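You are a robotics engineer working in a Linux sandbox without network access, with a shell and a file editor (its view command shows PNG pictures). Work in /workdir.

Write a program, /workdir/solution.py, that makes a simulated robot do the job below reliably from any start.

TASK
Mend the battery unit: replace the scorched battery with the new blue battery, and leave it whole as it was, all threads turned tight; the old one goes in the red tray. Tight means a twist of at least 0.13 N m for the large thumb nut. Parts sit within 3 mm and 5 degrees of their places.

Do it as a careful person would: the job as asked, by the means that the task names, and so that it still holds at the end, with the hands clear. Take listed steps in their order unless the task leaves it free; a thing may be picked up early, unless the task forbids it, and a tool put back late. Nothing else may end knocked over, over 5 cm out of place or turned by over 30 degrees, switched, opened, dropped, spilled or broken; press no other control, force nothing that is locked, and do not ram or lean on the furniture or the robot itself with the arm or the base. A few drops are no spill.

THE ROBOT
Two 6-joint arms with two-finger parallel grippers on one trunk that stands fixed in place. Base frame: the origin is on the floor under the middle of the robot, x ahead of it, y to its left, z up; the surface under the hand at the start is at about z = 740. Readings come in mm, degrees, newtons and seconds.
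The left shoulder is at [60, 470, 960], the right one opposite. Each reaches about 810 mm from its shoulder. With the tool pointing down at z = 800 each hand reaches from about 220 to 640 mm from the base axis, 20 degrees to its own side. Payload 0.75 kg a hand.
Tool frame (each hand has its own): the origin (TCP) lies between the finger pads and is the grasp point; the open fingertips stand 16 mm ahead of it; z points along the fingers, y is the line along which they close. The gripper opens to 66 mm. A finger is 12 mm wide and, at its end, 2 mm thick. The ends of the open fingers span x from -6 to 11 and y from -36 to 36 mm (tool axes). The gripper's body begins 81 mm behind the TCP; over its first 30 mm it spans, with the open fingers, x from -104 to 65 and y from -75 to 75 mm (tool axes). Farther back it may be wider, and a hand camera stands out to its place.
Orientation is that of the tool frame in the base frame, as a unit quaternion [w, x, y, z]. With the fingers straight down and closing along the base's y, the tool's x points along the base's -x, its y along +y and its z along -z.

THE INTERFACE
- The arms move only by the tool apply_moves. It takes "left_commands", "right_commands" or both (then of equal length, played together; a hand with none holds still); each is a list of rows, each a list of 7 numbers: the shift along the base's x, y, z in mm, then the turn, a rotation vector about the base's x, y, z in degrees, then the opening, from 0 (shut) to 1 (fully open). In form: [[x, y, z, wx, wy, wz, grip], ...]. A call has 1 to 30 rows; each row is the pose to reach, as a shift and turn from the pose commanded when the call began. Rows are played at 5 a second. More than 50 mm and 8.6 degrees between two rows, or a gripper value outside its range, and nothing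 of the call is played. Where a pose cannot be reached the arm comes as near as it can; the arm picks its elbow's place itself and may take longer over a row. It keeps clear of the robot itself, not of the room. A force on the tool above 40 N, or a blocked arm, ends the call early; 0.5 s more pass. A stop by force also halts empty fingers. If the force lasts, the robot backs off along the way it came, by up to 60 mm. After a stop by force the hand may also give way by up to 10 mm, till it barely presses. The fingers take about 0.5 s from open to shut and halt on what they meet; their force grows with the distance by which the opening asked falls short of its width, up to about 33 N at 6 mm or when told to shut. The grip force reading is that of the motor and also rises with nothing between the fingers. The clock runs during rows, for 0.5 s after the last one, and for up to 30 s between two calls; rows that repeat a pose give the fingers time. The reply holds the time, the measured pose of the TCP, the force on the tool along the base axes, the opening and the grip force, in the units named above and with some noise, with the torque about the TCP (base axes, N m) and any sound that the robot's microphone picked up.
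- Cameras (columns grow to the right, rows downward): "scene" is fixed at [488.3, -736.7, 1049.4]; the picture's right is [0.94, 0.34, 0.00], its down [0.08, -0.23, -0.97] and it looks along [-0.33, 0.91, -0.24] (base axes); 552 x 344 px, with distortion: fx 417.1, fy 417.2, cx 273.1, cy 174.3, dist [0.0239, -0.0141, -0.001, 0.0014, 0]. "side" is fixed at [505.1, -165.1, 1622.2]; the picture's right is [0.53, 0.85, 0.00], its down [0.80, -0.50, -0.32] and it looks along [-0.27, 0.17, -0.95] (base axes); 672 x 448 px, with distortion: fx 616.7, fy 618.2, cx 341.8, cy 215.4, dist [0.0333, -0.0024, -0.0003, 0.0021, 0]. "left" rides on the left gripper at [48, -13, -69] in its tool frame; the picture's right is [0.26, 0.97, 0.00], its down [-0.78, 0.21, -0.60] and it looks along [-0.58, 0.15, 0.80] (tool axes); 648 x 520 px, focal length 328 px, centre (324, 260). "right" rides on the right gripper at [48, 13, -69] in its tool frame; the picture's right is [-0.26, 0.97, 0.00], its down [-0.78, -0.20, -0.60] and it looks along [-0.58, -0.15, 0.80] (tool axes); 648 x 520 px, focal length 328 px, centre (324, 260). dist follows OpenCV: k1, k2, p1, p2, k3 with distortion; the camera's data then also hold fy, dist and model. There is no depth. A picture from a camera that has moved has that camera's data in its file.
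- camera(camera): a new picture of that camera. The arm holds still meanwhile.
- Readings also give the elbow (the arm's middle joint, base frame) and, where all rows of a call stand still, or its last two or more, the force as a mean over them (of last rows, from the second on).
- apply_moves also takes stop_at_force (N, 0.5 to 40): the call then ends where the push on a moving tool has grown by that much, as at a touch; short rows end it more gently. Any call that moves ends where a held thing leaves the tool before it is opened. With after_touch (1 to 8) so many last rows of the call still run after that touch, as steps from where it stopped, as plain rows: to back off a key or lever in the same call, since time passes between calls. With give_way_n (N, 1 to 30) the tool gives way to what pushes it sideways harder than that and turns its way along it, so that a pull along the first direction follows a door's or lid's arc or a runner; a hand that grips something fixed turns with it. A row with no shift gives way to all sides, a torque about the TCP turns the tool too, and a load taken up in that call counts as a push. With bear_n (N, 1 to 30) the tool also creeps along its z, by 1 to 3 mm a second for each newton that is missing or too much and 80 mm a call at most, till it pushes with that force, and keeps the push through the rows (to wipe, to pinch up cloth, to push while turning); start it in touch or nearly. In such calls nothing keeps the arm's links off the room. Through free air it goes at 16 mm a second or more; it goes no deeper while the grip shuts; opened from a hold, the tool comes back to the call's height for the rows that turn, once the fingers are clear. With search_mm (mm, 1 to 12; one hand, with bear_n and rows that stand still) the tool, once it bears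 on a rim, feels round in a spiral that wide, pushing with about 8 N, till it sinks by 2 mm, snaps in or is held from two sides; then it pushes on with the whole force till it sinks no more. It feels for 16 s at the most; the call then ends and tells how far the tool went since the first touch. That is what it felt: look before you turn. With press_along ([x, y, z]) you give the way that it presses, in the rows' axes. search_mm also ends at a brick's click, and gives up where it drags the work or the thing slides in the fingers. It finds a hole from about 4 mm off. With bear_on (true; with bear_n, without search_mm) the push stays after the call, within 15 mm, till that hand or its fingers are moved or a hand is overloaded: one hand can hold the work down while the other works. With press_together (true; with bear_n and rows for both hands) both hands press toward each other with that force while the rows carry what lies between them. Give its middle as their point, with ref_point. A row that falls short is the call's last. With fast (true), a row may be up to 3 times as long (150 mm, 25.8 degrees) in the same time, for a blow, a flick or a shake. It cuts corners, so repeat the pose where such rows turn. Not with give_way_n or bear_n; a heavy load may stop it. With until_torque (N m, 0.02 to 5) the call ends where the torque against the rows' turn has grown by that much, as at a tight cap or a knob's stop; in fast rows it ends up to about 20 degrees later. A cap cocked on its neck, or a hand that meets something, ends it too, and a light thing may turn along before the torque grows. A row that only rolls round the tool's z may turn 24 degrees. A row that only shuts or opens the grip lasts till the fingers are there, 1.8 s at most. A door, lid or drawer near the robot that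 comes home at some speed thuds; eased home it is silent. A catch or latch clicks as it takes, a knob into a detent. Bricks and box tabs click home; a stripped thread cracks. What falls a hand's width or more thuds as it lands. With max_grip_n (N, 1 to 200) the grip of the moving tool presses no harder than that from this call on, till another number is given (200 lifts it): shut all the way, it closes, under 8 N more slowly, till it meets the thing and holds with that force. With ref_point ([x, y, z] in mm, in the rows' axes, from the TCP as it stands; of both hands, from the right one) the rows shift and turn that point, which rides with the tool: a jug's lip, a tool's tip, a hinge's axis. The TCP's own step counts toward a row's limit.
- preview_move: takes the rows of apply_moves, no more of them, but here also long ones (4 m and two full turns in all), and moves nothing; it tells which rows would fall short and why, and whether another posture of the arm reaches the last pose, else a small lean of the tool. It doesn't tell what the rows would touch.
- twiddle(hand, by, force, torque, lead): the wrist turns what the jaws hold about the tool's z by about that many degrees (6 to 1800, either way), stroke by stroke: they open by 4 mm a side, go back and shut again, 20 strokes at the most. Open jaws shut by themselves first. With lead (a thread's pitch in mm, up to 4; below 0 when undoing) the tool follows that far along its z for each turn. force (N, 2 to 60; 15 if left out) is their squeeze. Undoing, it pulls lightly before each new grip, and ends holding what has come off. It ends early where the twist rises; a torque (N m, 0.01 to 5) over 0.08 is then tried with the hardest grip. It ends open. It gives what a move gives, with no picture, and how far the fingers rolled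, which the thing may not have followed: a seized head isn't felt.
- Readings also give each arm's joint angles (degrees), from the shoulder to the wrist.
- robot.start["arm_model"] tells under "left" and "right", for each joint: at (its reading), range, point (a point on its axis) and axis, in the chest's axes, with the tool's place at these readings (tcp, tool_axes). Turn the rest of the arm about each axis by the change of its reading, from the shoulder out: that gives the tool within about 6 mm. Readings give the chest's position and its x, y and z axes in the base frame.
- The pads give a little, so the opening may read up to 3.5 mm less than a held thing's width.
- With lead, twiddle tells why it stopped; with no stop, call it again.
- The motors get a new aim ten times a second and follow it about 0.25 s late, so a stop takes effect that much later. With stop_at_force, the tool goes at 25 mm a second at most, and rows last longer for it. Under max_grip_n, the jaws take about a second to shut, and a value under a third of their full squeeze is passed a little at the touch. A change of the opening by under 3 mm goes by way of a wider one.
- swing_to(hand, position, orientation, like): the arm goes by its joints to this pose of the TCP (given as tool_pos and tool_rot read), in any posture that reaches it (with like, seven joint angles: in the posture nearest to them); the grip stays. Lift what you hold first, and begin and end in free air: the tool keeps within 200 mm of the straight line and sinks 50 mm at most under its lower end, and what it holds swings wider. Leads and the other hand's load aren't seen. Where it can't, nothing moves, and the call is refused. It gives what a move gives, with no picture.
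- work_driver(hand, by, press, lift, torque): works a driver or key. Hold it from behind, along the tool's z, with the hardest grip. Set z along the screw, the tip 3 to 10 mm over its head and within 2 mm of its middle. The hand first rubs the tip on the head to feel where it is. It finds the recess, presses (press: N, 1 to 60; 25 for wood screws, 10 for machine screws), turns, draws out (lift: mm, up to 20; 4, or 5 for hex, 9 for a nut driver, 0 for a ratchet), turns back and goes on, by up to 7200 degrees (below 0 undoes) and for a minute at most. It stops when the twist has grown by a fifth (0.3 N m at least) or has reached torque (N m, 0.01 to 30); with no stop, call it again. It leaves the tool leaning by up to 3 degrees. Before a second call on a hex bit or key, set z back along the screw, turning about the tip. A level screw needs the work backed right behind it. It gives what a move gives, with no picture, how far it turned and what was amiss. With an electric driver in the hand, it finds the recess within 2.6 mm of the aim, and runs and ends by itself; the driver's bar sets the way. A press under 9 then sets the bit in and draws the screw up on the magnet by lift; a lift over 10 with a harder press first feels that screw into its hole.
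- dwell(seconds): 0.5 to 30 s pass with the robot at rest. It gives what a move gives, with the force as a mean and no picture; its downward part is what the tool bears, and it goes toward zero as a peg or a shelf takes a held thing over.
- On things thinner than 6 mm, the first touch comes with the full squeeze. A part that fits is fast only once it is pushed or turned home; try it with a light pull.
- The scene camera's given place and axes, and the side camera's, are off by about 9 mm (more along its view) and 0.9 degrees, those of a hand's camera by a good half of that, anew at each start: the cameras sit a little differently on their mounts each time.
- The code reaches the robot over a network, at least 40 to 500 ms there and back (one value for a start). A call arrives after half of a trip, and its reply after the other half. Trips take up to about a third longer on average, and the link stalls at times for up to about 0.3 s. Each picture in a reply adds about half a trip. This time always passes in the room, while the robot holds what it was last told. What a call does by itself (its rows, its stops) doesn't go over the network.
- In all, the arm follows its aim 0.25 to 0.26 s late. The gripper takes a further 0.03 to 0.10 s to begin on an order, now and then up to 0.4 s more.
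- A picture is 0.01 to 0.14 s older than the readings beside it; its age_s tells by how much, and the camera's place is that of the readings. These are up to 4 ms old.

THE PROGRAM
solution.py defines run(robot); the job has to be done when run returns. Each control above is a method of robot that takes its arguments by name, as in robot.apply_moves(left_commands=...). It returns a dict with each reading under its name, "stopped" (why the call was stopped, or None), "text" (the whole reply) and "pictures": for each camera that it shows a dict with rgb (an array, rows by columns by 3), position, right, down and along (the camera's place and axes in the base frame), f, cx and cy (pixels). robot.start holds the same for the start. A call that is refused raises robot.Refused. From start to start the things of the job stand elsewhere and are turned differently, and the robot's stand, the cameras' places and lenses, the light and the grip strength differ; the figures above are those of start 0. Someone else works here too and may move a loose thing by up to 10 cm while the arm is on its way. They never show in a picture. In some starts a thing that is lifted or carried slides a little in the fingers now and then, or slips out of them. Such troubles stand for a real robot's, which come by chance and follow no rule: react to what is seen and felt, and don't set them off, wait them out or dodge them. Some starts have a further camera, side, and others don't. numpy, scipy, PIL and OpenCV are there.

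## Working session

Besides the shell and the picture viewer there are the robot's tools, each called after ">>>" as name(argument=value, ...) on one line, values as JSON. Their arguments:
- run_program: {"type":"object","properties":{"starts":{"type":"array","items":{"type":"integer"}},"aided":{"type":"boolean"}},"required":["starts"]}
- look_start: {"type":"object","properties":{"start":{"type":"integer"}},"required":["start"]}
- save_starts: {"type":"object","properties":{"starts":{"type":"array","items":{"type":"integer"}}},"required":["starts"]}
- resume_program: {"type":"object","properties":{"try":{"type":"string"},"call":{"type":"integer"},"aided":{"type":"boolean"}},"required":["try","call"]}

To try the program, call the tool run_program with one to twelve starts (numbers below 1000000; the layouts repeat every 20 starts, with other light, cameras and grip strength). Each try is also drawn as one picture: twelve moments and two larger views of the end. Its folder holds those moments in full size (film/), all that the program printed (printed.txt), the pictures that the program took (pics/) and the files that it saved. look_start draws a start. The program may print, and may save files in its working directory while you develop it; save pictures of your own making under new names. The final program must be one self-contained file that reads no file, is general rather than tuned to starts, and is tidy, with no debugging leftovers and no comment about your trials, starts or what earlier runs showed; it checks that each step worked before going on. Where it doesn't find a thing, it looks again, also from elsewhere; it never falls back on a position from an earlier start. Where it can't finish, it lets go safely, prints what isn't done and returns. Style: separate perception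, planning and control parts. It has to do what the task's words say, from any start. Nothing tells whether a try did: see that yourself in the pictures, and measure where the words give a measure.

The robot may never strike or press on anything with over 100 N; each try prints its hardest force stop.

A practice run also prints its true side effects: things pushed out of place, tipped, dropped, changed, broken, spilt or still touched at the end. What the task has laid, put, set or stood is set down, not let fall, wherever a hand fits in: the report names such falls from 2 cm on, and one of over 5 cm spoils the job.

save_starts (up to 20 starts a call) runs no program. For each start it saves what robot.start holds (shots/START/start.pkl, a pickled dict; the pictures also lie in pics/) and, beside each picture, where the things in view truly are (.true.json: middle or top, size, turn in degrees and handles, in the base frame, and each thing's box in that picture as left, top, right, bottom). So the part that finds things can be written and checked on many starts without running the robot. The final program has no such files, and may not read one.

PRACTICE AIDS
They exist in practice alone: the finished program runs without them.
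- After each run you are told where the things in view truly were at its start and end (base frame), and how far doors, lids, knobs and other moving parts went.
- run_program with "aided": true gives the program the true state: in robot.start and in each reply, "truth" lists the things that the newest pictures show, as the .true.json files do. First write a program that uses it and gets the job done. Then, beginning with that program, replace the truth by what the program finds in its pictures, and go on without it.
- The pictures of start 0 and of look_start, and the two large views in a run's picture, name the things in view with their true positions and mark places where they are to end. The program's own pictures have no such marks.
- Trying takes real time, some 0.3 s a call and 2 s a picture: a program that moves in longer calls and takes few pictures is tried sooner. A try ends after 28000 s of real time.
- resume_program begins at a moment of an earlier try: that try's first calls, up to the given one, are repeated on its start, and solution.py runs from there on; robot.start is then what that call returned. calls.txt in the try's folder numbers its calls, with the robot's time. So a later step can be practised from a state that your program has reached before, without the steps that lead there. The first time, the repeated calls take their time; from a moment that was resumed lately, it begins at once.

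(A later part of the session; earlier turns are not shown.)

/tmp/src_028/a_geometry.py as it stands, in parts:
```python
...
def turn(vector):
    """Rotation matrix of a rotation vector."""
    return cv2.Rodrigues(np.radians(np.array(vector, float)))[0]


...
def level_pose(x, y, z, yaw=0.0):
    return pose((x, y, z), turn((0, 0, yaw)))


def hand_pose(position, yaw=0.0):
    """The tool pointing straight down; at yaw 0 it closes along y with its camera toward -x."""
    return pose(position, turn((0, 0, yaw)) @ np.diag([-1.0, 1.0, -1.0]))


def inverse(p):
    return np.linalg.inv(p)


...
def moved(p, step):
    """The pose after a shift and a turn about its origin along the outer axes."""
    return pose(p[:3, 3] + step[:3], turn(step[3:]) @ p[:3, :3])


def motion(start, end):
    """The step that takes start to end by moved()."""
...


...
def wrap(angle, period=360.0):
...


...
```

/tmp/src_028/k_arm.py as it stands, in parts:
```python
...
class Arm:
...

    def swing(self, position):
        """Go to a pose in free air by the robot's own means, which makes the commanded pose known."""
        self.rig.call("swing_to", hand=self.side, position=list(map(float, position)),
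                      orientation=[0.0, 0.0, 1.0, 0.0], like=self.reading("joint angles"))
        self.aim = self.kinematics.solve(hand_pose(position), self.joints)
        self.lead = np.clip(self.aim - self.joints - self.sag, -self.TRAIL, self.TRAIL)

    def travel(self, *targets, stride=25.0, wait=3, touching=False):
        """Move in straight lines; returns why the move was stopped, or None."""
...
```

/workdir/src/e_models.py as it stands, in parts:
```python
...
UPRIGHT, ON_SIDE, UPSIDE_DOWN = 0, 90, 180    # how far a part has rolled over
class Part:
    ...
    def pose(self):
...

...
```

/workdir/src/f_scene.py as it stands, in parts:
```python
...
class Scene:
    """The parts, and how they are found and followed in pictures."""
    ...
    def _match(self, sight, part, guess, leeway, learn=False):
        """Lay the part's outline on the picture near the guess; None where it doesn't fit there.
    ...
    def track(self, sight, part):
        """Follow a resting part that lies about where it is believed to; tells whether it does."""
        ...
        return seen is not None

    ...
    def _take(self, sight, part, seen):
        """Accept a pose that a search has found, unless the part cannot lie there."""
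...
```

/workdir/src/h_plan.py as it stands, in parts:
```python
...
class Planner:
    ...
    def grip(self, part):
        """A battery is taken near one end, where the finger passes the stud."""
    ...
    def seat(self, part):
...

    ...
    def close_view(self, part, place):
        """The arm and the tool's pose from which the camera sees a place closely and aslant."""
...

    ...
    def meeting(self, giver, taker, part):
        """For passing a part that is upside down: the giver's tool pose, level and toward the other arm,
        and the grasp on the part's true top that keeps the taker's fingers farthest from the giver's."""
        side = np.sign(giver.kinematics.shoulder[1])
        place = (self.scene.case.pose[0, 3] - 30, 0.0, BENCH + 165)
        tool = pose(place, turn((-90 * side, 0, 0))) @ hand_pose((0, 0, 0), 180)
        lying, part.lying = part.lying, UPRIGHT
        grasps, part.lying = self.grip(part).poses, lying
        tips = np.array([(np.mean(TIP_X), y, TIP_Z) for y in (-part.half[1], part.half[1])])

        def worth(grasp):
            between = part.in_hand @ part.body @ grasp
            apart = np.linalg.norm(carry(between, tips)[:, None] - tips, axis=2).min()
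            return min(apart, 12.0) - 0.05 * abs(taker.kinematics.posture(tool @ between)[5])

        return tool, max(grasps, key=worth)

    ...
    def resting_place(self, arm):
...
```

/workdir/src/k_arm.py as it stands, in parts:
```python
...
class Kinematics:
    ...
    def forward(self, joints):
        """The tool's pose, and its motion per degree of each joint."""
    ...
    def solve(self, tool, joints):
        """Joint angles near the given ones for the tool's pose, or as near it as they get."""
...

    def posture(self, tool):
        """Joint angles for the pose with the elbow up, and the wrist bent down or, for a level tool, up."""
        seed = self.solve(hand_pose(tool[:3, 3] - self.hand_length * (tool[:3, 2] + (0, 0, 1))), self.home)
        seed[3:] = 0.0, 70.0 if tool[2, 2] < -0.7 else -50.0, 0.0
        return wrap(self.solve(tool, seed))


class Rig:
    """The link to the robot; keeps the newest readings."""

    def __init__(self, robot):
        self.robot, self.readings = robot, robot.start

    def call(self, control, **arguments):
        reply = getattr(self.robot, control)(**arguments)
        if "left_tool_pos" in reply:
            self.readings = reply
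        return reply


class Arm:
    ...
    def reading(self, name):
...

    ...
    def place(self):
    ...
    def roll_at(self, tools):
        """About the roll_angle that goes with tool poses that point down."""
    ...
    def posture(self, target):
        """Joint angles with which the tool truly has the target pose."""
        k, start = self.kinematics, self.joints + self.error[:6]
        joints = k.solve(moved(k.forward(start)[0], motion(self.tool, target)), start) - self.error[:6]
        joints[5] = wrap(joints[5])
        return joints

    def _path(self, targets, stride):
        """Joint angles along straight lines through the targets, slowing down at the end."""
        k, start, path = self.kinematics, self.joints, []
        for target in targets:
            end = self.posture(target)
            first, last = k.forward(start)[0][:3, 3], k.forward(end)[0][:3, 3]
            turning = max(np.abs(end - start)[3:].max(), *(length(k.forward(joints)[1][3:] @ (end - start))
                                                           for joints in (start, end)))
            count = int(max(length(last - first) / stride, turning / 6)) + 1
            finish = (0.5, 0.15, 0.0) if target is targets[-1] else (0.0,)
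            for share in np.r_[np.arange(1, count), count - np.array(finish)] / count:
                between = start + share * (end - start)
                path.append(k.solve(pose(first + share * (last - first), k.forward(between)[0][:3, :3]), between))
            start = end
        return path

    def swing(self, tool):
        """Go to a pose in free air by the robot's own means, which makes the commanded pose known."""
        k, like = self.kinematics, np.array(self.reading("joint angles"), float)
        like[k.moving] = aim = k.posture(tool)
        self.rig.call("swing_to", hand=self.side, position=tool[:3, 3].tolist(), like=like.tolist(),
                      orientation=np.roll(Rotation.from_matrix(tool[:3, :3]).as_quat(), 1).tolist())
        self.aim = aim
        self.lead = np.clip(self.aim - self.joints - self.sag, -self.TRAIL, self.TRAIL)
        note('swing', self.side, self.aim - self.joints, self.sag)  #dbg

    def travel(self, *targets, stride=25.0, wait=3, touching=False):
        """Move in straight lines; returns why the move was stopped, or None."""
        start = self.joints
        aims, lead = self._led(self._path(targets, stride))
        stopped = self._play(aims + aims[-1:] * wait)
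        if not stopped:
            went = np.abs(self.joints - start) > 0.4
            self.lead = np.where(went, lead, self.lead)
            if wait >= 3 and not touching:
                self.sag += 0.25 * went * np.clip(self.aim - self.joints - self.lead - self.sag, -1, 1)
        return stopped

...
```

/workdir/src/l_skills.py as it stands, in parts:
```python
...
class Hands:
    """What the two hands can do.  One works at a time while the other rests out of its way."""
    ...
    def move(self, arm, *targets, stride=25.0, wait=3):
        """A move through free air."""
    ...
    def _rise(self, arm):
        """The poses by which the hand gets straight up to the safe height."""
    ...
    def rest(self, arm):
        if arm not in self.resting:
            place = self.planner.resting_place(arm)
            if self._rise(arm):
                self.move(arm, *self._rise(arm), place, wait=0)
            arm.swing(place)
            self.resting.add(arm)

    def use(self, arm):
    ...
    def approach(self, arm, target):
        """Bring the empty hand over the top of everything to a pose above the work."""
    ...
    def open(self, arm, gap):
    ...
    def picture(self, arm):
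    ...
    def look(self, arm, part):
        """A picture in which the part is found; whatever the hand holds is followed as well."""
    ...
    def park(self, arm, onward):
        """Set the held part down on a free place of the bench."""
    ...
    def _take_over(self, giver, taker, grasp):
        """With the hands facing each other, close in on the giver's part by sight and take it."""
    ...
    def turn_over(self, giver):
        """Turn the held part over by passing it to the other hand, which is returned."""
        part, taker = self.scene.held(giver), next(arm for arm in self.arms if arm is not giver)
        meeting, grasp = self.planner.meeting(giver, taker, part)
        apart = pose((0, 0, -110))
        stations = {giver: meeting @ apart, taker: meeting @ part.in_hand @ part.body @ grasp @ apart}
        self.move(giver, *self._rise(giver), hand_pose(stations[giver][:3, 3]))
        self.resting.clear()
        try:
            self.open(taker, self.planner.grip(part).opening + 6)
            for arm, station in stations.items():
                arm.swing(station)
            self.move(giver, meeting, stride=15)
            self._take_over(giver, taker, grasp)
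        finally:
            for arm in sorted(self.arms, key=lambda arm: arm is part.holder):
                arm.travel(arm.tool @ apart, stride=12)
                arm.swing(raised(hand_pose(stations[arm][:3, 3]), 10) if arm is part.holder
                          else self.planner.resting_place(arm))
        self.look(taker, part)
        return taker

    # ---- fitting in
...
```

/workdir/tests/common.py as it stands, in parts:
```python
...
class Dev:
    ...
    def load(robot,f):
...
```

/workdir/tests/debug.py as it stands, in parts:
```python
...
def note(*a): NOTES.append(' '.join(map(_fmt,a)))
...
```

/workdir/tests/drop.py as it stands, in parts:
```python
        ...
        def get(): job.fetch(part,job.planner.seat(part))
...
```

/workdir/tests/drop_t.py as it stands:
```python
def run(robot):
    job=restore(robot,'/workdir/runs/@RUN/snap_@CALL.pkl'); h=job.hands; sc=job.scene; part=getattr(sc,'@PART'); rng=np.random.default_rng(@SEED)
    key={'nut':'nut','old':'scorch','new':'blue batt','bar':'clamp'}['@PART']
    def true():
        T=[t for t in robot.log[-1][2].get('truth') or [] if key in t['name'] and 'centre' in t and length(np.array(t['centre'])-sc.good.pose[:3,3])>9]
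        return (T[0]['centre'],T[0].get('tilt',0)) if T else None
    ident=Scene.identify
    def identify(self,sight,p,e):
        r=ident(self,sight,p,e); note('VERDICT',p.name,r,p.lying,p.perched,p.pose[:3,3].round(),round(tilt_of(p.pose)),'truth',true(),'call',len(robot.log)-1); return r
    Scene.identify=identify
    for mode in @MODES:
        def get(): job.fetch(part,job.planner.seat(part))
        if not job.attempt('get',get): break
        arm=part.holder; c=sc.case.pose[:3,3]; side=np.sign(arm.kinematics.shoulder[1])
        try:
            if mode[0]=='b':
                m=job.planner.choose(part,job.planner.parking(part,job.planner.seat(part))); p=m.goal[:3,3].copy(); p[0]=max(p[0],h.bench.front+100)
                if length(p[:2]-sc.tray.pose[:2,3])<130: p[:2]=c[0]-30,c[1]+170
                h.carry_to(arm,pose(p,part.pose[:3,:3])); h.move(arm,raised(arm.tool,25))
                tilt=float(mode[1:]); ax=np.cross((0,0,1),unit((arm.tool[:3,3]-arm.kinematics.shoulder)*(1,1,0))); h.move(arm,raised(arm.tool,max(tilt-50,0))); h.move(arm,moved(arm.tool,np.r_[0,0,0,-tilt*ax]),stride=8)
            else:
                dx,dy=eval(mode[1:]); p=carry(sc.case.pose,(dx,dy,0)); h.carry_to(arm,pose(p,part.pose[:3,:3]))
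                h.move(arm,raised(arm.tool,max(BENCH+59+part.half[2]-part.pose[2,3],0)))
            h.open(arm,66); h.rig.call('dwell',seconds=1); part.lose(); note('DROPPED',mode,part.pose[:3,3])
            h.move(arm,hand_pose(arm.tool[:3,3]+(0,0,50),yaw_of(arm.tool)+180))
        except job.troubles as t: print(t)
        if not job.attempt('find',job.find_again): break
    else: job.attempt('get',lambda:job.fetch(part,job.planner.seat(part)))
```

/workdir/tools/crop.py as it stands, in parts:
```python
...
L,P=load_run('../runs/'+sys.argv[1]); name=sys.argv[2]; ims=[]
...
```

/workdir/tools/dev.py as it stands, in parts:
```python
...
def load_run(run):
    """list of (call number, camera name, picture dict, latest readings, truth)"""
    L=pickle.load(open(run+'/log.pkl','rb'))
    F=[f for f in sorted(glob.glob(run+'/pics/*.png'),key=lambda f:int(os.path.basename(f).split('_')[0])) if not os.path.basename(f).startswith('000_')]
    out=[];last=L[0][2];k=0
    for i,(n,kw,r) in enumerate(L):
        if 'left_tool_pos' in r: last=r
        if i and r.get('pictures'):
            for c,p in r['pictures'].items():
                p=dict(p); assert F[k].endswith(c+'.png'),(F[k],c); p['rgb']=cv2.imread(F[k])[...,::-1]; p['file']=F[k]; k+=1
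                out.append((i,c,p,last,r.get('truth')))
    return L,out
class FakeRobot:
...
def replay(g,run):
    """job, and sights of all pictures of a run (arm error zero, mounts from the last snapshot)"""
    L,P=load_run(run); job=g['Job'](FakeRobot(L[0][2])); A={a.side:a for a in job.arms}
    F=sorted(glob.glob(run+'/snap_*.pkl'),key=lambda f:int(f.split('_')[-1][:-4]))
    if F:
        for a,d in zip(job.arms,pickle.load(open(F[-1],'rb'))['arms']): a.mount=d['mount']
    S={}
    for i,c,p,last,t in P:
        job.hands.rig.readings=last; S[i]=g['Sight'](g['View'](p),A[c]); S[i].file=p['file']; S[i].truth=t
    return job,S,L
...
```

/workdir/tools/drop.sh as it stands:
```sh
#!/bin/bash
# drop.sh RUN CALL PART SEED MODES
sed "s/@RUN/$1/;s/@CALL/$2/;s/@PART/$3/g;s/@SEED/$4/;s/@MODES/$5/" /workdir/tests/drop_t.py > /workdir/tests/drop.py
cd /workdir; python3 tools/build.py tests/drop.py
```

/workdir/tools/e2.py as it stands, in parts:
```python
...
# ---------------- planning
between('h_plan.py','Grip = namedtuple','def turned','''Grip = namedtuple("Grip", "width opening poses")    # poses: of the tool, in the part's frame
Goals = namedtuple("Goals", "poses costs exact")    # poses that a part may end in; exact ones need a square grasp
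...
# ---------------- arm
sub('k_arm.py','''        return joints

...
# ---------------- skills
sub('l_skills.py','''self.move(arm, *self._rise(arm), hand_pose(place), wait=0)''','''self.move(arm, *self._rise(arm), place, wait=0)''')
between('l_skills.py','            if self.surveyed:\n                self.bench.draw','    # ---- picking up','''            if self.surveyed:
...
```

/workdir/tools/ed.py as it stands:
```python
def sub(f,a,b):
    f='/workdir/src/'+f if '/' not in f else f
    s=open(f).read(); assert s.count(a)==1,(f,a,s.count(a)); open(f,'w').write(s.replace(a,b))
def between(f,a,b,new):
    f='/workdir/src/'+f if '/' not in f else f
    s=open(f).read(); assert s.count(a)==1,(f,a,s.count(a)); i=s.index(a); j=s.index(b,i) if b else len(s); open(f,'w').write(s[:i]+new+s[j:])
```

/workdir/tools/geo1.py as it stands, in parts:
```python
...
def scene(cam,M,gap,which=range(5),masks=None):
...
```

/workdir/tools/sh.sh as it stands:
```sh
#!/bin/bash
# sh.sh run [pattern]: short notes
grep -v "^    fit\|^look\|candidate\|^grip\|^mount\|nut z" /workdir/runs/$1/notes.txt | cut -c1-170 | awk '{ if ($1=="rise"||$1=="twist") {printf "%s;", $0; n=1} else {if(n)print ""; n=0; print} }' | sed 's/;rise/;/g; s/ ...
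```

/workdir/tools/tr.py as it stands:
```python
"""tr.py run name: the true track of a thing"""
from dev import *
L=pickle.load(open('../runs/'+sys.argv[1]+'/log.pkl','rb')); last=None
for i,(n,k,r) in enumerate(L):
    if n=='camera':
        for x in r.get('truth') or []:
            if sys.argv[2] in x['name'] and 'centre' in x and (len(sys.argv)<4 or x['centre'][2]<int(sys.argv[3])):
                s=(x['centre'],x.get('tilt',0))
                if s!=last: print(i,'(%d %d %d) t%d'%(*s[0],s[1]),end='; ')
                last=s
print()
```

```bash
cd /workdir/tools; python3 - <<'E'
from ed import *
between('k_arm.py','\n    def posture(self, tool):','\n\nclass Rig','')
between('k_arm.py','    def swing(self','    def travel','''    def swing(self, position):
        """Go to a pose in free air by the robot's own means, which makes the commanded pose known."""
        self.rig.call("swing_to", hand=self.side, position=position.tolist(),
                      orientation=[0.0, 0.0, 1.0, 0.0], like=self.reading("joint angles"))
        self.aim = self.kinematics.solve(hand_pose(position), self.joints)
        self.lead = np.clip(self.aim - self.joints - self.sag, -self.TRAIL, self.TRAIL)

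''')
between('k_arm.py','''        """Joint angles with which the tool truly''','    def _path','''        """Joint angles with which the tool truly has the target pose; the wrist keeps its way of bending."""
        k, start = self.kinematics, self.joints + self.error[:6]
        target = moved(k.forward(start)[0], motion(self.tool, target))
        joints = k.solve(target, start)
        if joints[4] < 0:
            joints = k.solve(target, joints * (1, 1, 1, 1, -1, 1) + (0, 0, 0, 180, 0, 180))
        return wrap(joints - self.error[:6])

''')
sub('l_skills.py','            arm.swing(place)','            arm.swing(place[:3, 3])')
sub('h_plan.py','''BENCH + 165)
        tool = pose(place, turn((-90 * side, 0, 0))) @ hand_pose((0, 0, 0), 180)''','''BENCH + 170)
        tool = pose(place, turn((-90 * side, 0, 0))) @ hand_pose((0, 0, 0))''')
sub('h_plan.py','taker.kinematics.posture(tool @ between)[5]','taker.posture(tool @ between)[5]')
between('l_skills.py','''        self.move(giver, *self._rise(giver), hand_pose(stations''','        self.look(taker, part)','''        self.move(giver, *self._rise(giver), hand_pose(stations[giver][:3, 3]), wait=0)
        self.resting.clear()
        try:
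            self.open(taker, self.planner.grip(part).opening + 6)
            self.move(giver, stations[giver])
            self.move(taker, stations[taker])
            self.move(giver, meeting, stride=15)
            self._take_over(giver, taker, grasp)
        finally:
            for arm in sorted(self.arms, key=lambda arm: arm is part.holder):
                away = hand_pose(stations[arm][:3, 3]) if arm is part.holder else self.planner.resting_place(arm)
                arm.travel(stations[arm], stride=10, wait=0)
                arm.travel(away)
''')
sub('l_skills.py','''        self.look(taker, part)
        return taker
''','''        self.use(taker)
        self.look(taker, part)
''')
sub('l_skills.py','''by passing it to the other hand, which is returned."""''','''by passing it to the other hand."""''')
E
ls ../runs/033_start10/snap*; grep -n "== get\|== find" ../runs/033_start10/notes.txt | head -12
```

```text
../runs/033_start10/snap_0.pkl
../runs/033_start10/snap_112.pkl
../runs/033_start10/snap_140.pkl
../runs/033_start10/snap_16.pkl
../runs/033_start10/snap_169.pkl
../runs/033_start10/snap_196.pkl
../runs/033_start10/snap_24.pkl
../runs/033_start10/snap_44.pkl
../runs/033_start10/snap_52.pkl
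../runs/033_start10/snap_86.pkl
../runs/033_start10/snap_94.pkl
../runs/033_start10/snap_96.pkl
1:== get 0 call 0 t 171.70
16:== find 0 call 16 t 208.70
39:== get 0 call 24 t 224.40
54:== find 0 call 44 t 274.90
77:== get 0 call 52 t 293.70
165:== find 0 call 86 t 396.70
200:== get 0 call 94 t 411.00
220:== get 1 call 96 t 426.40
237:== get 2 call 112 t 468.40
269:== get 3 call 140 t 531.50
301:== get 4 call 169 t 596.20
333:== get 5 call 196 t 652.00
```

```bash
cd /workdir/tools; python3 - <<'E'
from ed import *
sub('/workdir/tests/drop_t.py',"            if mode[0]=='b':","""            if mode[0]=='i':
                part.lying=UPSIDE_DOWN; h.turn_over(arm); arm=part.holder; h.park(arm,job.planner.seat(part))
            elif mode[0]=='b':""")
E
./drop.sh 028_start10 89 nut 1 "['i']"; cat > last.sh <<'E'
#!/bin/bash
cd /workdir/tools; R=$(ls ../runs | tail -1); echo $R; ./sh.sh $R | grep -v "^at \|^in hand\|^inspect\|^lookout\|^==\|^down" | sed 's/array//g; s/thumb nut/nut/' | cut -c1-150
E
chmod +x last.sh
```

```text
(no output)
```

>>> resume_program(try="028_start10", call=89, aided=true)

```text
start 10: the program ran to its end; ended at 483 s after 85 calls; force stops 0; side effects: none; picture: runs/034_start10/film.png
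truly, at the start (base frame, mm): blue battery middle [415.0, 44.0, 763.0], turned -90.0 degrees; blue battery middle [472.0, 211.0, 749.0], turned -17.0 degrees; yellow clamp bar middle [415.0, 10.0, 778.0], turned -90.0 degrees; large thumb nut middle [415.0, 10.0, 789.0], turned -90.0 degrees; scorched battery middle [415.0, -24.0, 763.0], turned -90.0 degrees; red tray top [383.0, -196.0, 744.0], turned -88.0 degrees; red tray middle [383.0, -196.0, 753.0], turned -88.0 degrees; battery unit case middle [415.0, 10.0, 765.0], turned -90.0 degrees; red plug middle [451.0, -360.0, 746.0], turned -90.0 degrees; red lead middle [365.0, -410.0, 743.0]; insulating tape middle [545.0, 90.0, 749.0], turned -90.0 degrees; pencil middle [635.0, -195.0, 744.0], turned 8.0 degrees; parts bin middle [640.0, -50.0, 802.0], turned -90.0 degrees; red plug middle [451.0, -460.0, 746.0], turned -90.0 degrees; small screw middle [599.0, 179.0, 756.0], turned 70.0 degrees; small screw middle [611.0, 221.0, 756.0], turned -24.0 degrees
truly, at the end (base frame, mm): blue battery middle [415.0, 43.0, 763.0], turned -90.0 degrees; blue battery middle [472.0, 211.0, 749.0], turned -17.0 degrees; yellow clamp bar middle [415.0, 10.0, 778.0], turned -90.0 degrees; large thumb nut middle [311.0, 63.0, 746.0], turned -69.0 degrees; scorched battery middle [415.0, -24.0, 763.0], turned -90.0 degrees; red tray top [383.0, -196.0, 744.0], turned -88.0 degrees; battery unit case middle [415.0, 9.0, 765.0], turned -90.0 degrees; insulating tape middle [545.0, 90.0, 749.0], turned -90.0 degrees; small screw middle [599.0, 179.0, 756.0], turned 70.0 degrees; steel parts dish middle [620.0, 200.0, 761.0], turned -90.0 degrees; small screw middle [611.0, 221.0, 756.0], turned -24.0 degrees; red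 lead middle [365.0, -410.0, 743.0]; small screw middle [631.0, 190.0, 756.0], turned 23.0 degrees; red plug middle [451.0, -360.0, 746.0], turned -90.0 degrees; red tray middle [383.0, -196.0, 753.0], turned -88.0 degrees; parts bin middle [640.0, -50.0, 802.0], turned -90.0 degrees
truly, parts that move: tester's TEST key slides from 0 (shut) to 2 (open) mm: -0 at the start, -0 to -0 on the way, -0 at the end; cell tester's contact clip turns from 0 (shut) to 100 (open) degrees: -0 at the start, -0 to -0 on the way, -0 at the end
Trying to get: the thumb nut has been moved.
Trying to get: the fingers have missed the thumb nut.
Trying to get: the thumb nut has been moved.
Trying to get: the thumb nut has been moved.
Trying to get: the thumb nut has been moved.
Trying to get: the thumb nut has been moved.
```

```bash
cd /workdir/tools; ./last.sh; python3 tr.py $(ls ../runs | tail -1) nut
```

```text
034_start10
fetch nut 0 left False 54 roll 11.00 tilt 0.00
take over 55 call 17 [ 5.66  1.24 -1.32 -0.49 -0.66 -0.  ]
take over 30 call 19 [-0.56  0.56  1.68  1.7   2.71 -0.01]
take over 16 call 21 [ 0.07  0.21 -0.07  0.32  0.97 -0.  ]
taker at [ 0.86  0.57  0.04 -0.06  0.33 -0.05]
park nut [-100.   50.    6.] 135.03 473.22
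DROPPED i [312.08  61.89 746.  ]
   identify nut 2 [(180, 40, ([310.,  63., 745.])), (0, 39, ([309.,  64., 744.])), (90, 26, ([307.,  70., 752.])), (90, 20, ([307.,  62., 752.])
VERDICT nut True 180 False [310.  63. 746.] 0 truth ([311.0, 63.0, 746.0] 180) call 54
fetch nut 180 left True 113 roll 58.00 tilt 0.00
   identify nut 6 [(90, 15, ([366.,  48., 796.]))]
VERDICT nut True 90 True [366.  48. 796.] 0 truth ([311.0, 63.0, 746.0] 180) call 56
!! Trying to get: the nut has been moved.
fetch nut 90 left True 177 roll 53.00 tilt 0.43
!! Trying to get: the fingers have missed the nut.
   identify nut 1 [(180, 42, ([310.,  63., 746.])), (0, 37, ([309.,  64., 744.])), (90, 29, ([308.,  70., 752.])), (90, 21, ([306.,  63., 752.])
VERDICT nut True 180 False [310.  63. 746.] 0 truth ([311.0, 63.0, 746.0] 180) call 71
fetch nut 180 left True 112 roll 58.00 tilt 0.00
   identify nut 3 [(90, 30, ([308.,  63., 751.])), (0, 30, ([307.,  63., 747.])), (0, 30, ([378.,  50., 775.])), (90, 26, ([400.,  46., 808.]))]
VERDICT nut True 90 False [307.  63. 752.] 0 truth ([311.0, 63.0, 746.0] 180) call 75
!! Trying to get: the nut has been moved.
fetch nut 90 left True 176 roll -93.00 tilt 0.00
   identify nut 3 [(90, 32, ([311.,  65., 751.])), (90, 27, ([319.,  60., 752.])), (90, 26, ([315.,  63., 751.])), (90, 26, ([317.,  64., 752.])
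VERDICT nut True 90 False [311.  66. 752.] 0 truth ([311.0, 63.0, 746.0] 180) call 78
!! Trying to get: the nut has been moved.
fetch nut 90 left True 170 roll -59.00 tilt 0.00
   identify nut 5 [(90, 22, ([394.,  93., 788.])), (90, 20, ([398.,  94., 781.])), (90, 19, ([388.,  93., 796.])), (90, 17, ([376.,  64., 799.])
VERDICT nut True 90 True [388.  93. 796.] 7 truth ([311.0, 63.0, 746.0] 180) call 80
!! Trying to get: the nut has been moved.
fetch nut 90 left True 199 roll 116.00 tilt 23.35
!! Trying to get: the nut has been moved.
2 (317 89 746) t0; 10 (320 85 783) t1; 17 (391 -10 907) t89; 19 (391 -11 907) t89; 21 (392 -11 907) t89; 32 (393 -134 900) t177; 35 (311 59 778) t177; 40 (311 63 746) t180; 
```

```bash
cd /workdir/tools; python3 crop.py 034_start10 nut 17 21 40 48 50 54 56 71 73 75 78 80 82 84; cp ../view/a.jpg ../view/b.jpg; python3 crop.py 033_start10 nut 24 52 56 70 88 90 94 96 98 100 111 114 116 138 142
```

```text
Traceback (most recent call last):
  File "/workdir/tools/crop.py", line 3, in <module>
    L,P=load_run('../runs/'+sys.argv[1]); name=sys.argv[2]; ims=[]
        ~~~~~~~~^^^^^^^^^^^^^^^^^^^^^^^^
  File "/workdir/tools/dev.py", line 17, in load_run
    p=dict(p); assert F[k].endswith(c+'.png'),(F[k],c); p['rgb']=cv2.imread(F[k])[...,::-1]; p['file']=F[k]; k+=1
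                      ~~~~~~~~~~~~~^^^^^^^^^^
AssertionError: ('../runs/034_start10/pics/126_left.png', 'right')
```

View /workdir/view/b.jpg

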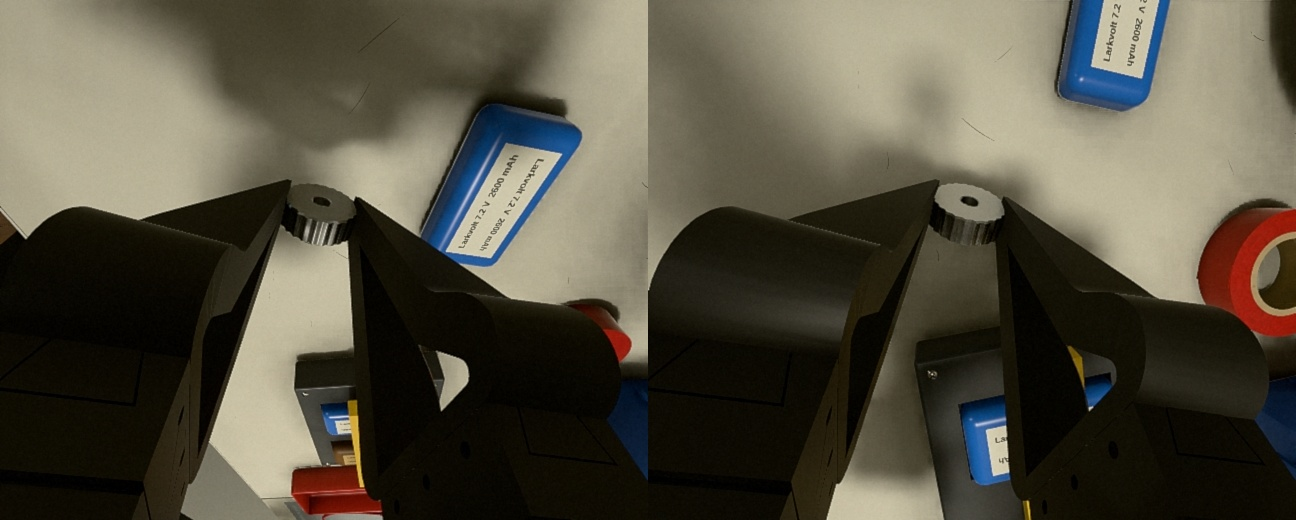

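View /workdir/view/a.jpg

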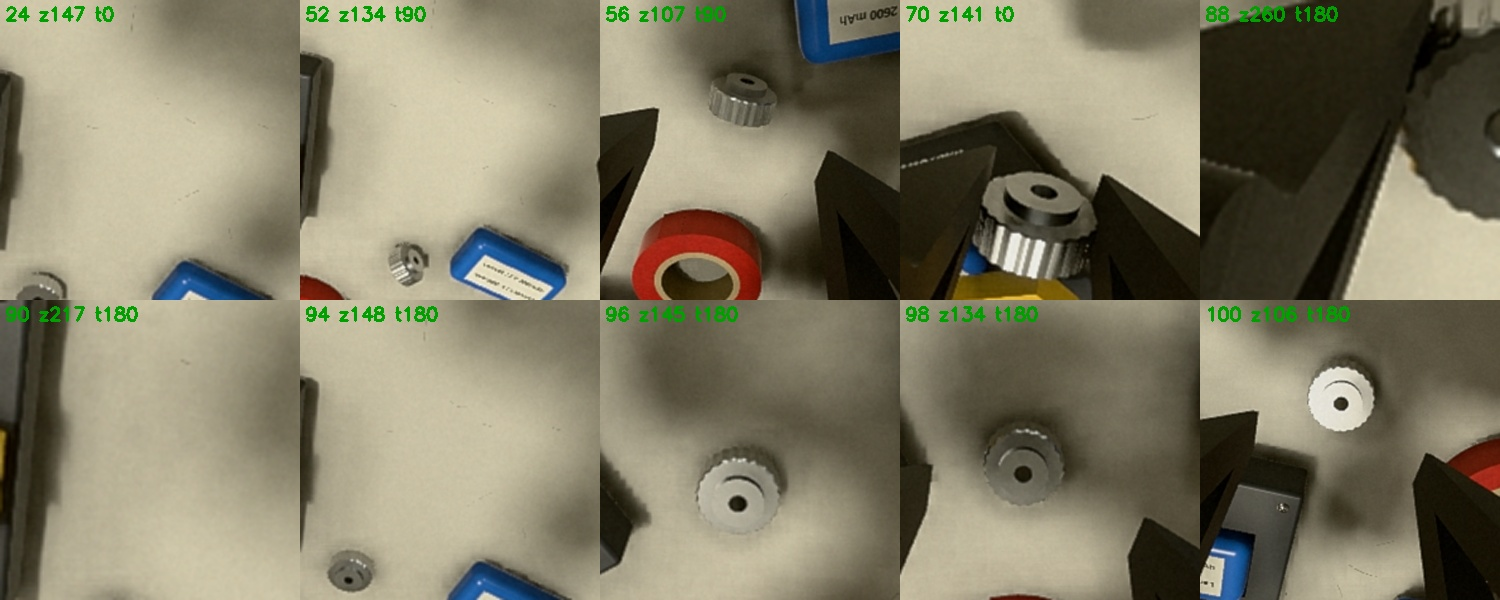

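```bash
cd /workdir/tools; python3 - <<'E'
from ed import *
sub('/workdir/tools/dev.py',"    out=[];last=L[0][2];k=0\n","    out=[];last=L[0][2];k=len(F)-sum(len(r.get('pictures') or {}) for n,kw,r in L[1:])\n")
sub('/workdir/tools/dev.py',"L,P=load_run(run); job=g['Job'](FakeRobot(L[0][2])); A={a.side:a for a in job.arms}\n    F=sorted(glob.glob(run+'/snap_*.pkl'),key=lambda f:int(f.split('_')[-1][:-4]))\n",
"L,P=load_run(run); F=sorted(glob.glob(run+'/snap_*.pkl'),key=lambda f:int(f.split('_')[-1][:-4]))\n    job=g['Job'](FakeRobot(pickle.load(open(F[0],'rb'))['start'] if F else L[0][2])); A={a.side:a for a in job.arms}\n")
E
python3 crop.py 034_start10 nut 17 21 40 54 56 71 73 75 78 80; cp ../view/a.jpg /tmp/b.jpg; python3 crop.py 033_start10 nut 24 52 56 70 88 90 94 96 98 100; python3 -c "
import cv2,numpy as np
cv2.imwrite('../view/a.jpg',np.vstack([cv2.imread('/tmp/b.jpg'),cv2.imread('../view/a.jpg')]))"
```

```text
(no output)
```

View /workdir/view/a.jpg

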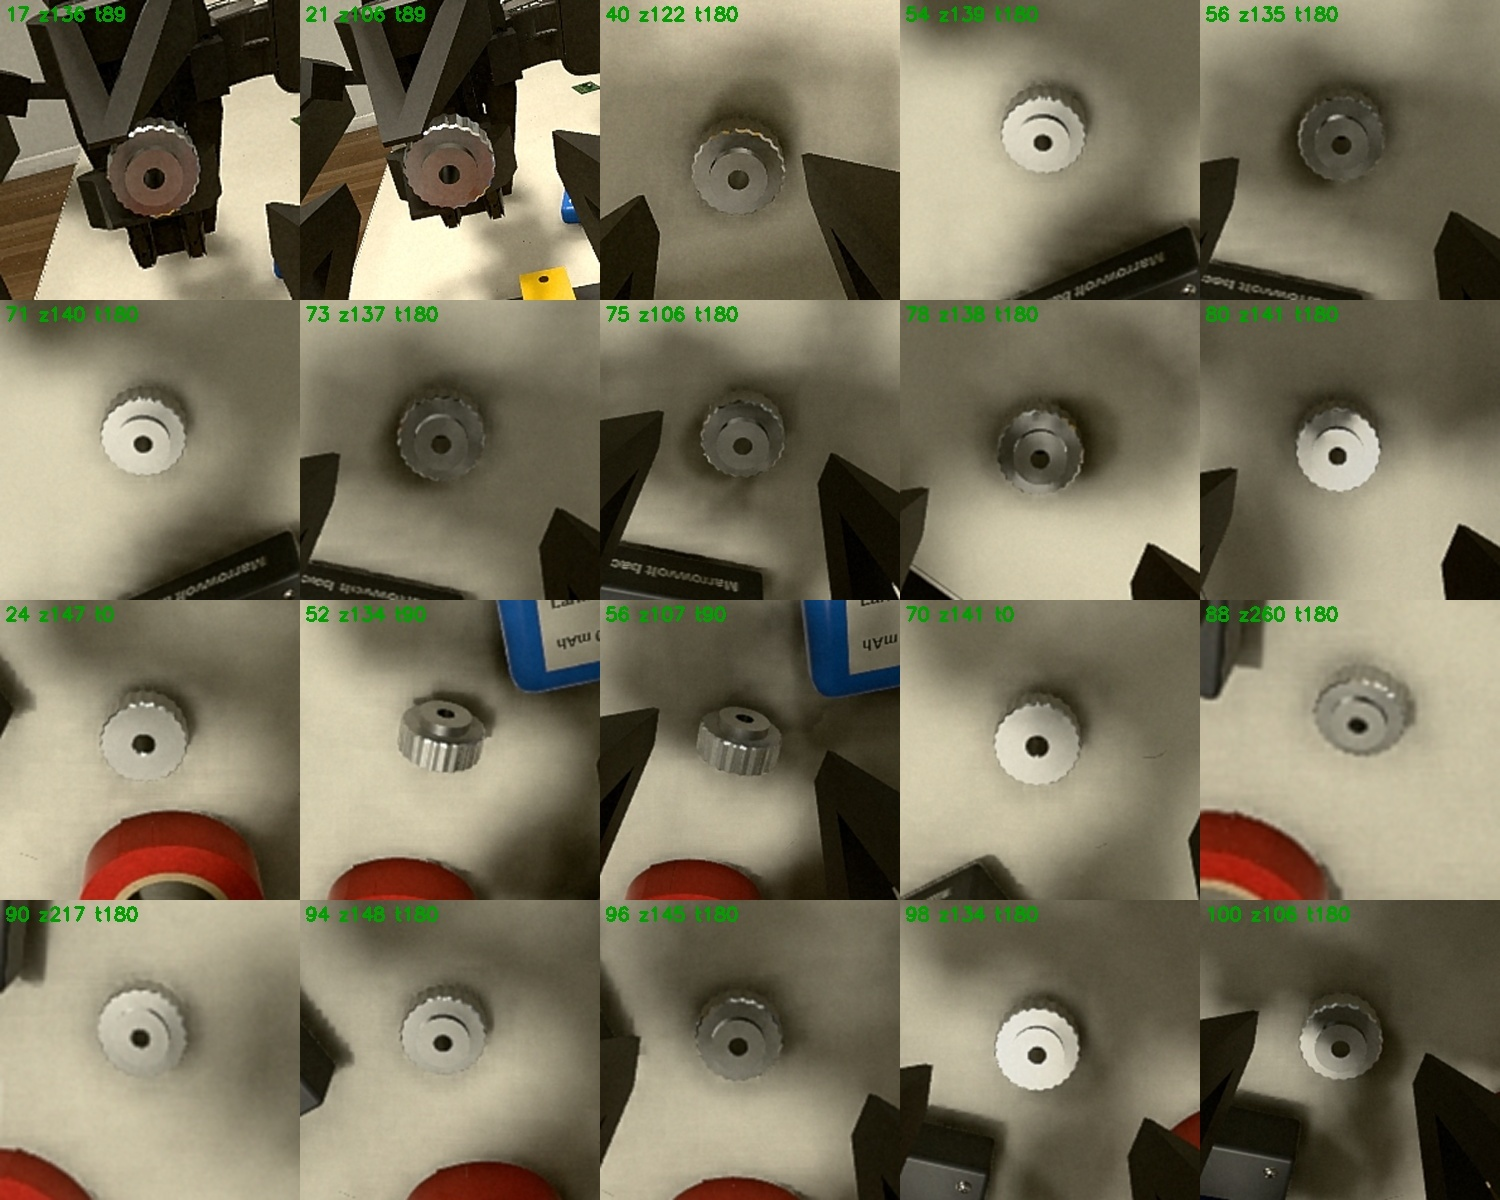

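```bash
cd /workdir/tools; python3 - <<'E'
from ed import *
sub('/workdir/tests/drop_t.py',"    for mode in @MODES:","""    if @SEED<0 or @SEED>99:
        def latest():
            for n,k,r in reversed(robot.log):
                T=[t for t in r.get('truth') or [] if key in t['name'] and 'centre' in t] if n=='camera' else []
                if T: return T[0]
        def aided(self,sight,p,e):
            t=latest(); tilt=t.get('tilt',0); p.lying=0 if tilt<45 else 180 if tilt>135 else 90; a=max(abs(tilt-p.lying),1)
            M=[self._match(sight,p,level_pose(*t['centre'],y),(2,2,1,a,a,12)) for l,y in p.ways if l==p.lying]; M=[m for m in M if m]
            note('AIDED',t['centre'],tilt,len(M),'call',len(robot.log)-1)
            return self._take(sight,p,max(M,key=lambda m:m.merit).pose if M else level_pose(*t['centre']))
        Scene.identify=aided
        Scene.hints=lambda self,sights,p,fallen:[(sights[-1],level_pose(*latest()['centre']))]
        insp=Hands.inspect
        def inspect(self,p,e):
            arm,tool=self.planner.close_view(p,e[:3,3]); arm.grip=1.0
            for a in (120,240):
                t=pose(e[:3,3])@level_pose(0,0,0,a)@inverse(pose(e[:3,3]))@tool
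                if abs(arm.roll_at(t))<165 and t[0,3]>240: self.approach(arm,t); self.scene.track(self.picture(arm),self.scene.case)
            return insp(self,p,e)
        Hands.inspect=inspect
    for mode in @MODES:""")
E
./drop.sh 028_start9 94 nut 100 "['u30,0','b52','u-25,40','b48','u0,-45','u-42,-10']"
```

```text
(no output)
```

>>> resume_program(try="028_start9", call=94, aided=true)

```text
start 9: the program crashed; ended at 187 s after 0 calls; force stops 0; side effects: none; picture: runs/035_start9/film.png
truly, at the start (base frame, mm): blue battery middle [465.0, -6.0, 763.0], turned -90.0 degrees; blue battery middle [366.0, 151.0, 749.0], turned -40.0 degrees; yellow clamp bar middle [465.0, -40.0, 778.0], turned -90.0 degrees; large thumb nut middle [465.0, -40.0, 789.0], turned -90.0 degrees; scorched battery middle [465.0, -74.0, 763.0], turned -90.0 degrees; red tray top [472.0, -204.0, 744.0], turned -85.0 degrees; battery unit case middle [465.0, -40.0, 765.0], turned -90.0 degrees; insulating tape middle [595.0, 40.0, 749.0], turned -90.0 degrees; red tray middle [472.0, -204.0, 753.0], turned -85.0 degrees; tester's TEST key middle [625.0, 307.0, 764.0], slid to -0.0 (shut 0.0, open 2.0); steel parts dish middle [670.0, 150.0, 761.0], turned -90.0 degrees; cell tester's contact clip middle [615.0, 333.0, 770.0], turned to -0.0 degrees (shut 0.0, open 100.0); cell tester middle [645.0, 330.0, 754.0], turned -96.0 degrees; red lead middle [415.0, -460.0, 743.0]; parts bin middle [690.0, -100.0, 802.0], turned -90.0 degrees; rechargeable cell middle [638.0, 425.0, 742.0], turned -66.0 degrees
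truly, at the end (base frame, mm): blue battery middle [463.0, -7.0, 763.0], turned -90.0 degrees; blue battery middle [366.0, 151.0, 749.0], turned -40.0 degrees; yellow clamp bar middle [463.0, -41.0, 778.0], turned -90.0 degrees; large thumb nut middle [353.0, -71.0, 746.0], turned -127.0 degrees; scorched battery middle [463.0, -75.0, 763.0], turned -90.0 degrees; red tray top [472.0, -204.0, 744.0], turned -85.0 degrees; battery unit case middle [463.0, -41.0, 765.0], turned -90.0 degrees; red tray middle [472.0, -204.0, 753.0], turned -85.0 degrees; insulating tape middle [595.0, 40.0, 749.0], turned -90.0 degrees; parts bin middle [690.0, -100.0, 802.0], turned -90.0 degrees; pencil middle [685.0, -245.0, 744.0], turned 8.0 degrees; cell tester's contact clip middle [615.0, 333.0, 770.0], turned to -0.0 degrees (shut 0.0, open 100.0); steel parts dish middle [670.0, 150.0, 761.0], turned -90.0 degrees; used adapter board middle [745.0, -85.0, 748.0], turned -104.0 degrees; red lead middle [415.0, -460.0, 743.0]; tester's TEST key middle [625.0, 307.0, 764.0], slid to -0.0 (shut 0.0, open 2.0)
truly, parts that move: tester's TEST key slides from 0 (shut) to 2 (open) mm: -0 at the start, -0 to -0 on the way, -0 at the end; cell tester's contact clip turns from 0 (shut) to 100 (open) degrees: -0 at the start, -0 to -0 on the way, -0 at the end
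Traceback (most recent call last):
  File "solution.py", line 2309
    if 100<0 or @SEED>99:
                ^
SyntaxError: invalid syntax
```

```bash
cd /workdir/tools; ./last.sh; ./drop.sh 028_start11 88 nut 100 "['u-28,3','b50','u22,-36','b56','u0,25','u-20,66']"
```

```text
035_start9grep: /workdir/runs/035_start9/notes.txt: No such file or directory
```

>>> resume_program(try="028_start11", call=88, aided=true)

```text
start 11: the program crashed; ended at 161 s after 0 calls; force stops 0; side effects: none; picture: runs/036_start11/film.png
truly, at the start (base frame, mm): blue battery middle [465.0, -6.0, 763.0], turned -90.0 degrees; blue battery middle [515.0, 169.0, 749.0], turned 36.0 degrees; yellow clamp bar middle [465.0, -40.0, 778.0], turned -90.0 degrees; large thumb nut middle [465.0, -40.0, 789.0], turned -90.0 degrees; scorched battery middle [465.0, -74.0, 763.0], turned -90.0 degrees; red tray top [423.0, -196.0, 744.0], turned -84.0 degrees; red tray middle [423.0, -196.0, 753.0], turned -84.0 degrees; battery unit case middle [465.0, -40.0, 765.0], turned -90.0 degrees; red plug middle [501.0, -410.0, 746.0], turned -90.0 degrees; red lead middle [415.0, -460.0, 743.0]; insulating tape middle [595.0, 40.0, 749.0], turned -90.0 degrees; parts bin middle [690.0, -100.0, 802.0], turned -90.0 degrees; pencil middle [685.0, -245.0, 744.0], turned 8.0 degrees; small screw middle [649.0, 129.0, 756.0], turned 70.0 degrees; small screw middle [661.0, 171.0, 756.0], turned -24.0 degrees; steel parts dish middle [670.0, 150.0, 761.0], turned -90.0 degrees
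truly, at the end (base frame, mm): blue battery middle [465.0, -5.0, 763.0], turned -90.0 degrees; blue battery middle [515.0, 169.0, 749.0], turned 36.0 degrees; yellow clamp bar middle [465.0, -39.0, 778.0], turned -90.0 degrees; large thumb nut middle [356.0, -68.0, 746.0], turned -76.0 degrees; scorched battery middle [466.0, -73.0, 763.0], turned -90.0 degrees; red tray top [423.0, -196.0, 744.0], turned -84.0 degrees; battery unit case middle [465.0, -39.0, 765.0], turned -90.0 degrees; red tray middle [423.0, -196.0, 753.0], turned -84.0 degrees; insulating tape middle [595.0, 40.0, 749.0], turned -90.0 degrees; parts bin middle [690.0, -100.0, 802.0], turned -90.0 degrees; small screw middle [649.0, 129.0, 756.0], turned 70.0 degrees; red plug middle [501.0, -410.0, 746.0], turned -90.0 degrees; steel parts dish middle [670.0, 150.0, 761.0], turned -90.0 degrees; cell tester's contact clip middle [615.0, 333.0, 770.0], turned to -0.0 degrees (shut 0.0, open 100.0); small screw middle [681.0, 140.0, 756.0], turned 23.0 degrees; small screw middle [661.0, 171.0, 756.0], turned -24.0 degrees
truly, parts that move: cell tester's contact clip turns from 0 (shut) to 100 (open) degrees: -0 at the start, -0 to -0 on the way, -0 at the end; tester's TEST key slides from 0 (shut) to 2 (open) mm: -0 at the start, -0 to -0 on the way, -0 at the end
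Traceback (most recent call last):
  File "solution.py", line 2309
    if 100<0 or @SEED>99:
                ^
SyntaxError: invalid syntax
```

```bash
cd /workdir/tools; ./last.sh
```

```text
036_start11grep: /workdir/runs/036_start11/notes.txt: No such file or directory
```

```bash
cd /workdir; wc -l src/*.py; ls tools tests; ls runs 2>/dev/null | tail -5; ls
```

```text
   115 src/a_geometry.py
    41 src/b_shapes.py
   214 src/c_view.py
   126 src/d_fit.py
   186 src/e_models.py
   410 src/f_scene.py
   224 src/h_plan.py
   263 src/k_arm.py
   400 src/l_skills.py
   154 src/m_thread.py
   137 src/n_job.py
  2270 total
tests:
common.py
debug.py
drop.py
drop_t.py
res.py
s1.py
s2.py
s3.py
survey.py
t1.py
t2.py
t3.py
t4.py
t5.py
t6.py
t7.py
t8.py
t9.py

tools:
__pycache__
afterstop.py
at.py
build.py
crop.py
dev.py
drift.py
drop.sh
e2.py
ed.py
fingers0.py
fingers1.py
geo1.py
geo2.py
kin.py
last.sh
lead.py
mont.py
ortho.py
ov.py
rec.py
refilter.py
res.sh
sh.sh
slips.py
sysid.py
sysid2.py
sysid3.py
sysid4.py
t1.py
t2.py
t3.py
torq.py
tr.py
truecmd.py
truth.py
032_start10
033_start10
034_start10
035_start9
036_start11
pics
runs
shots
solution.py
src
start0
tests
tools
view
```

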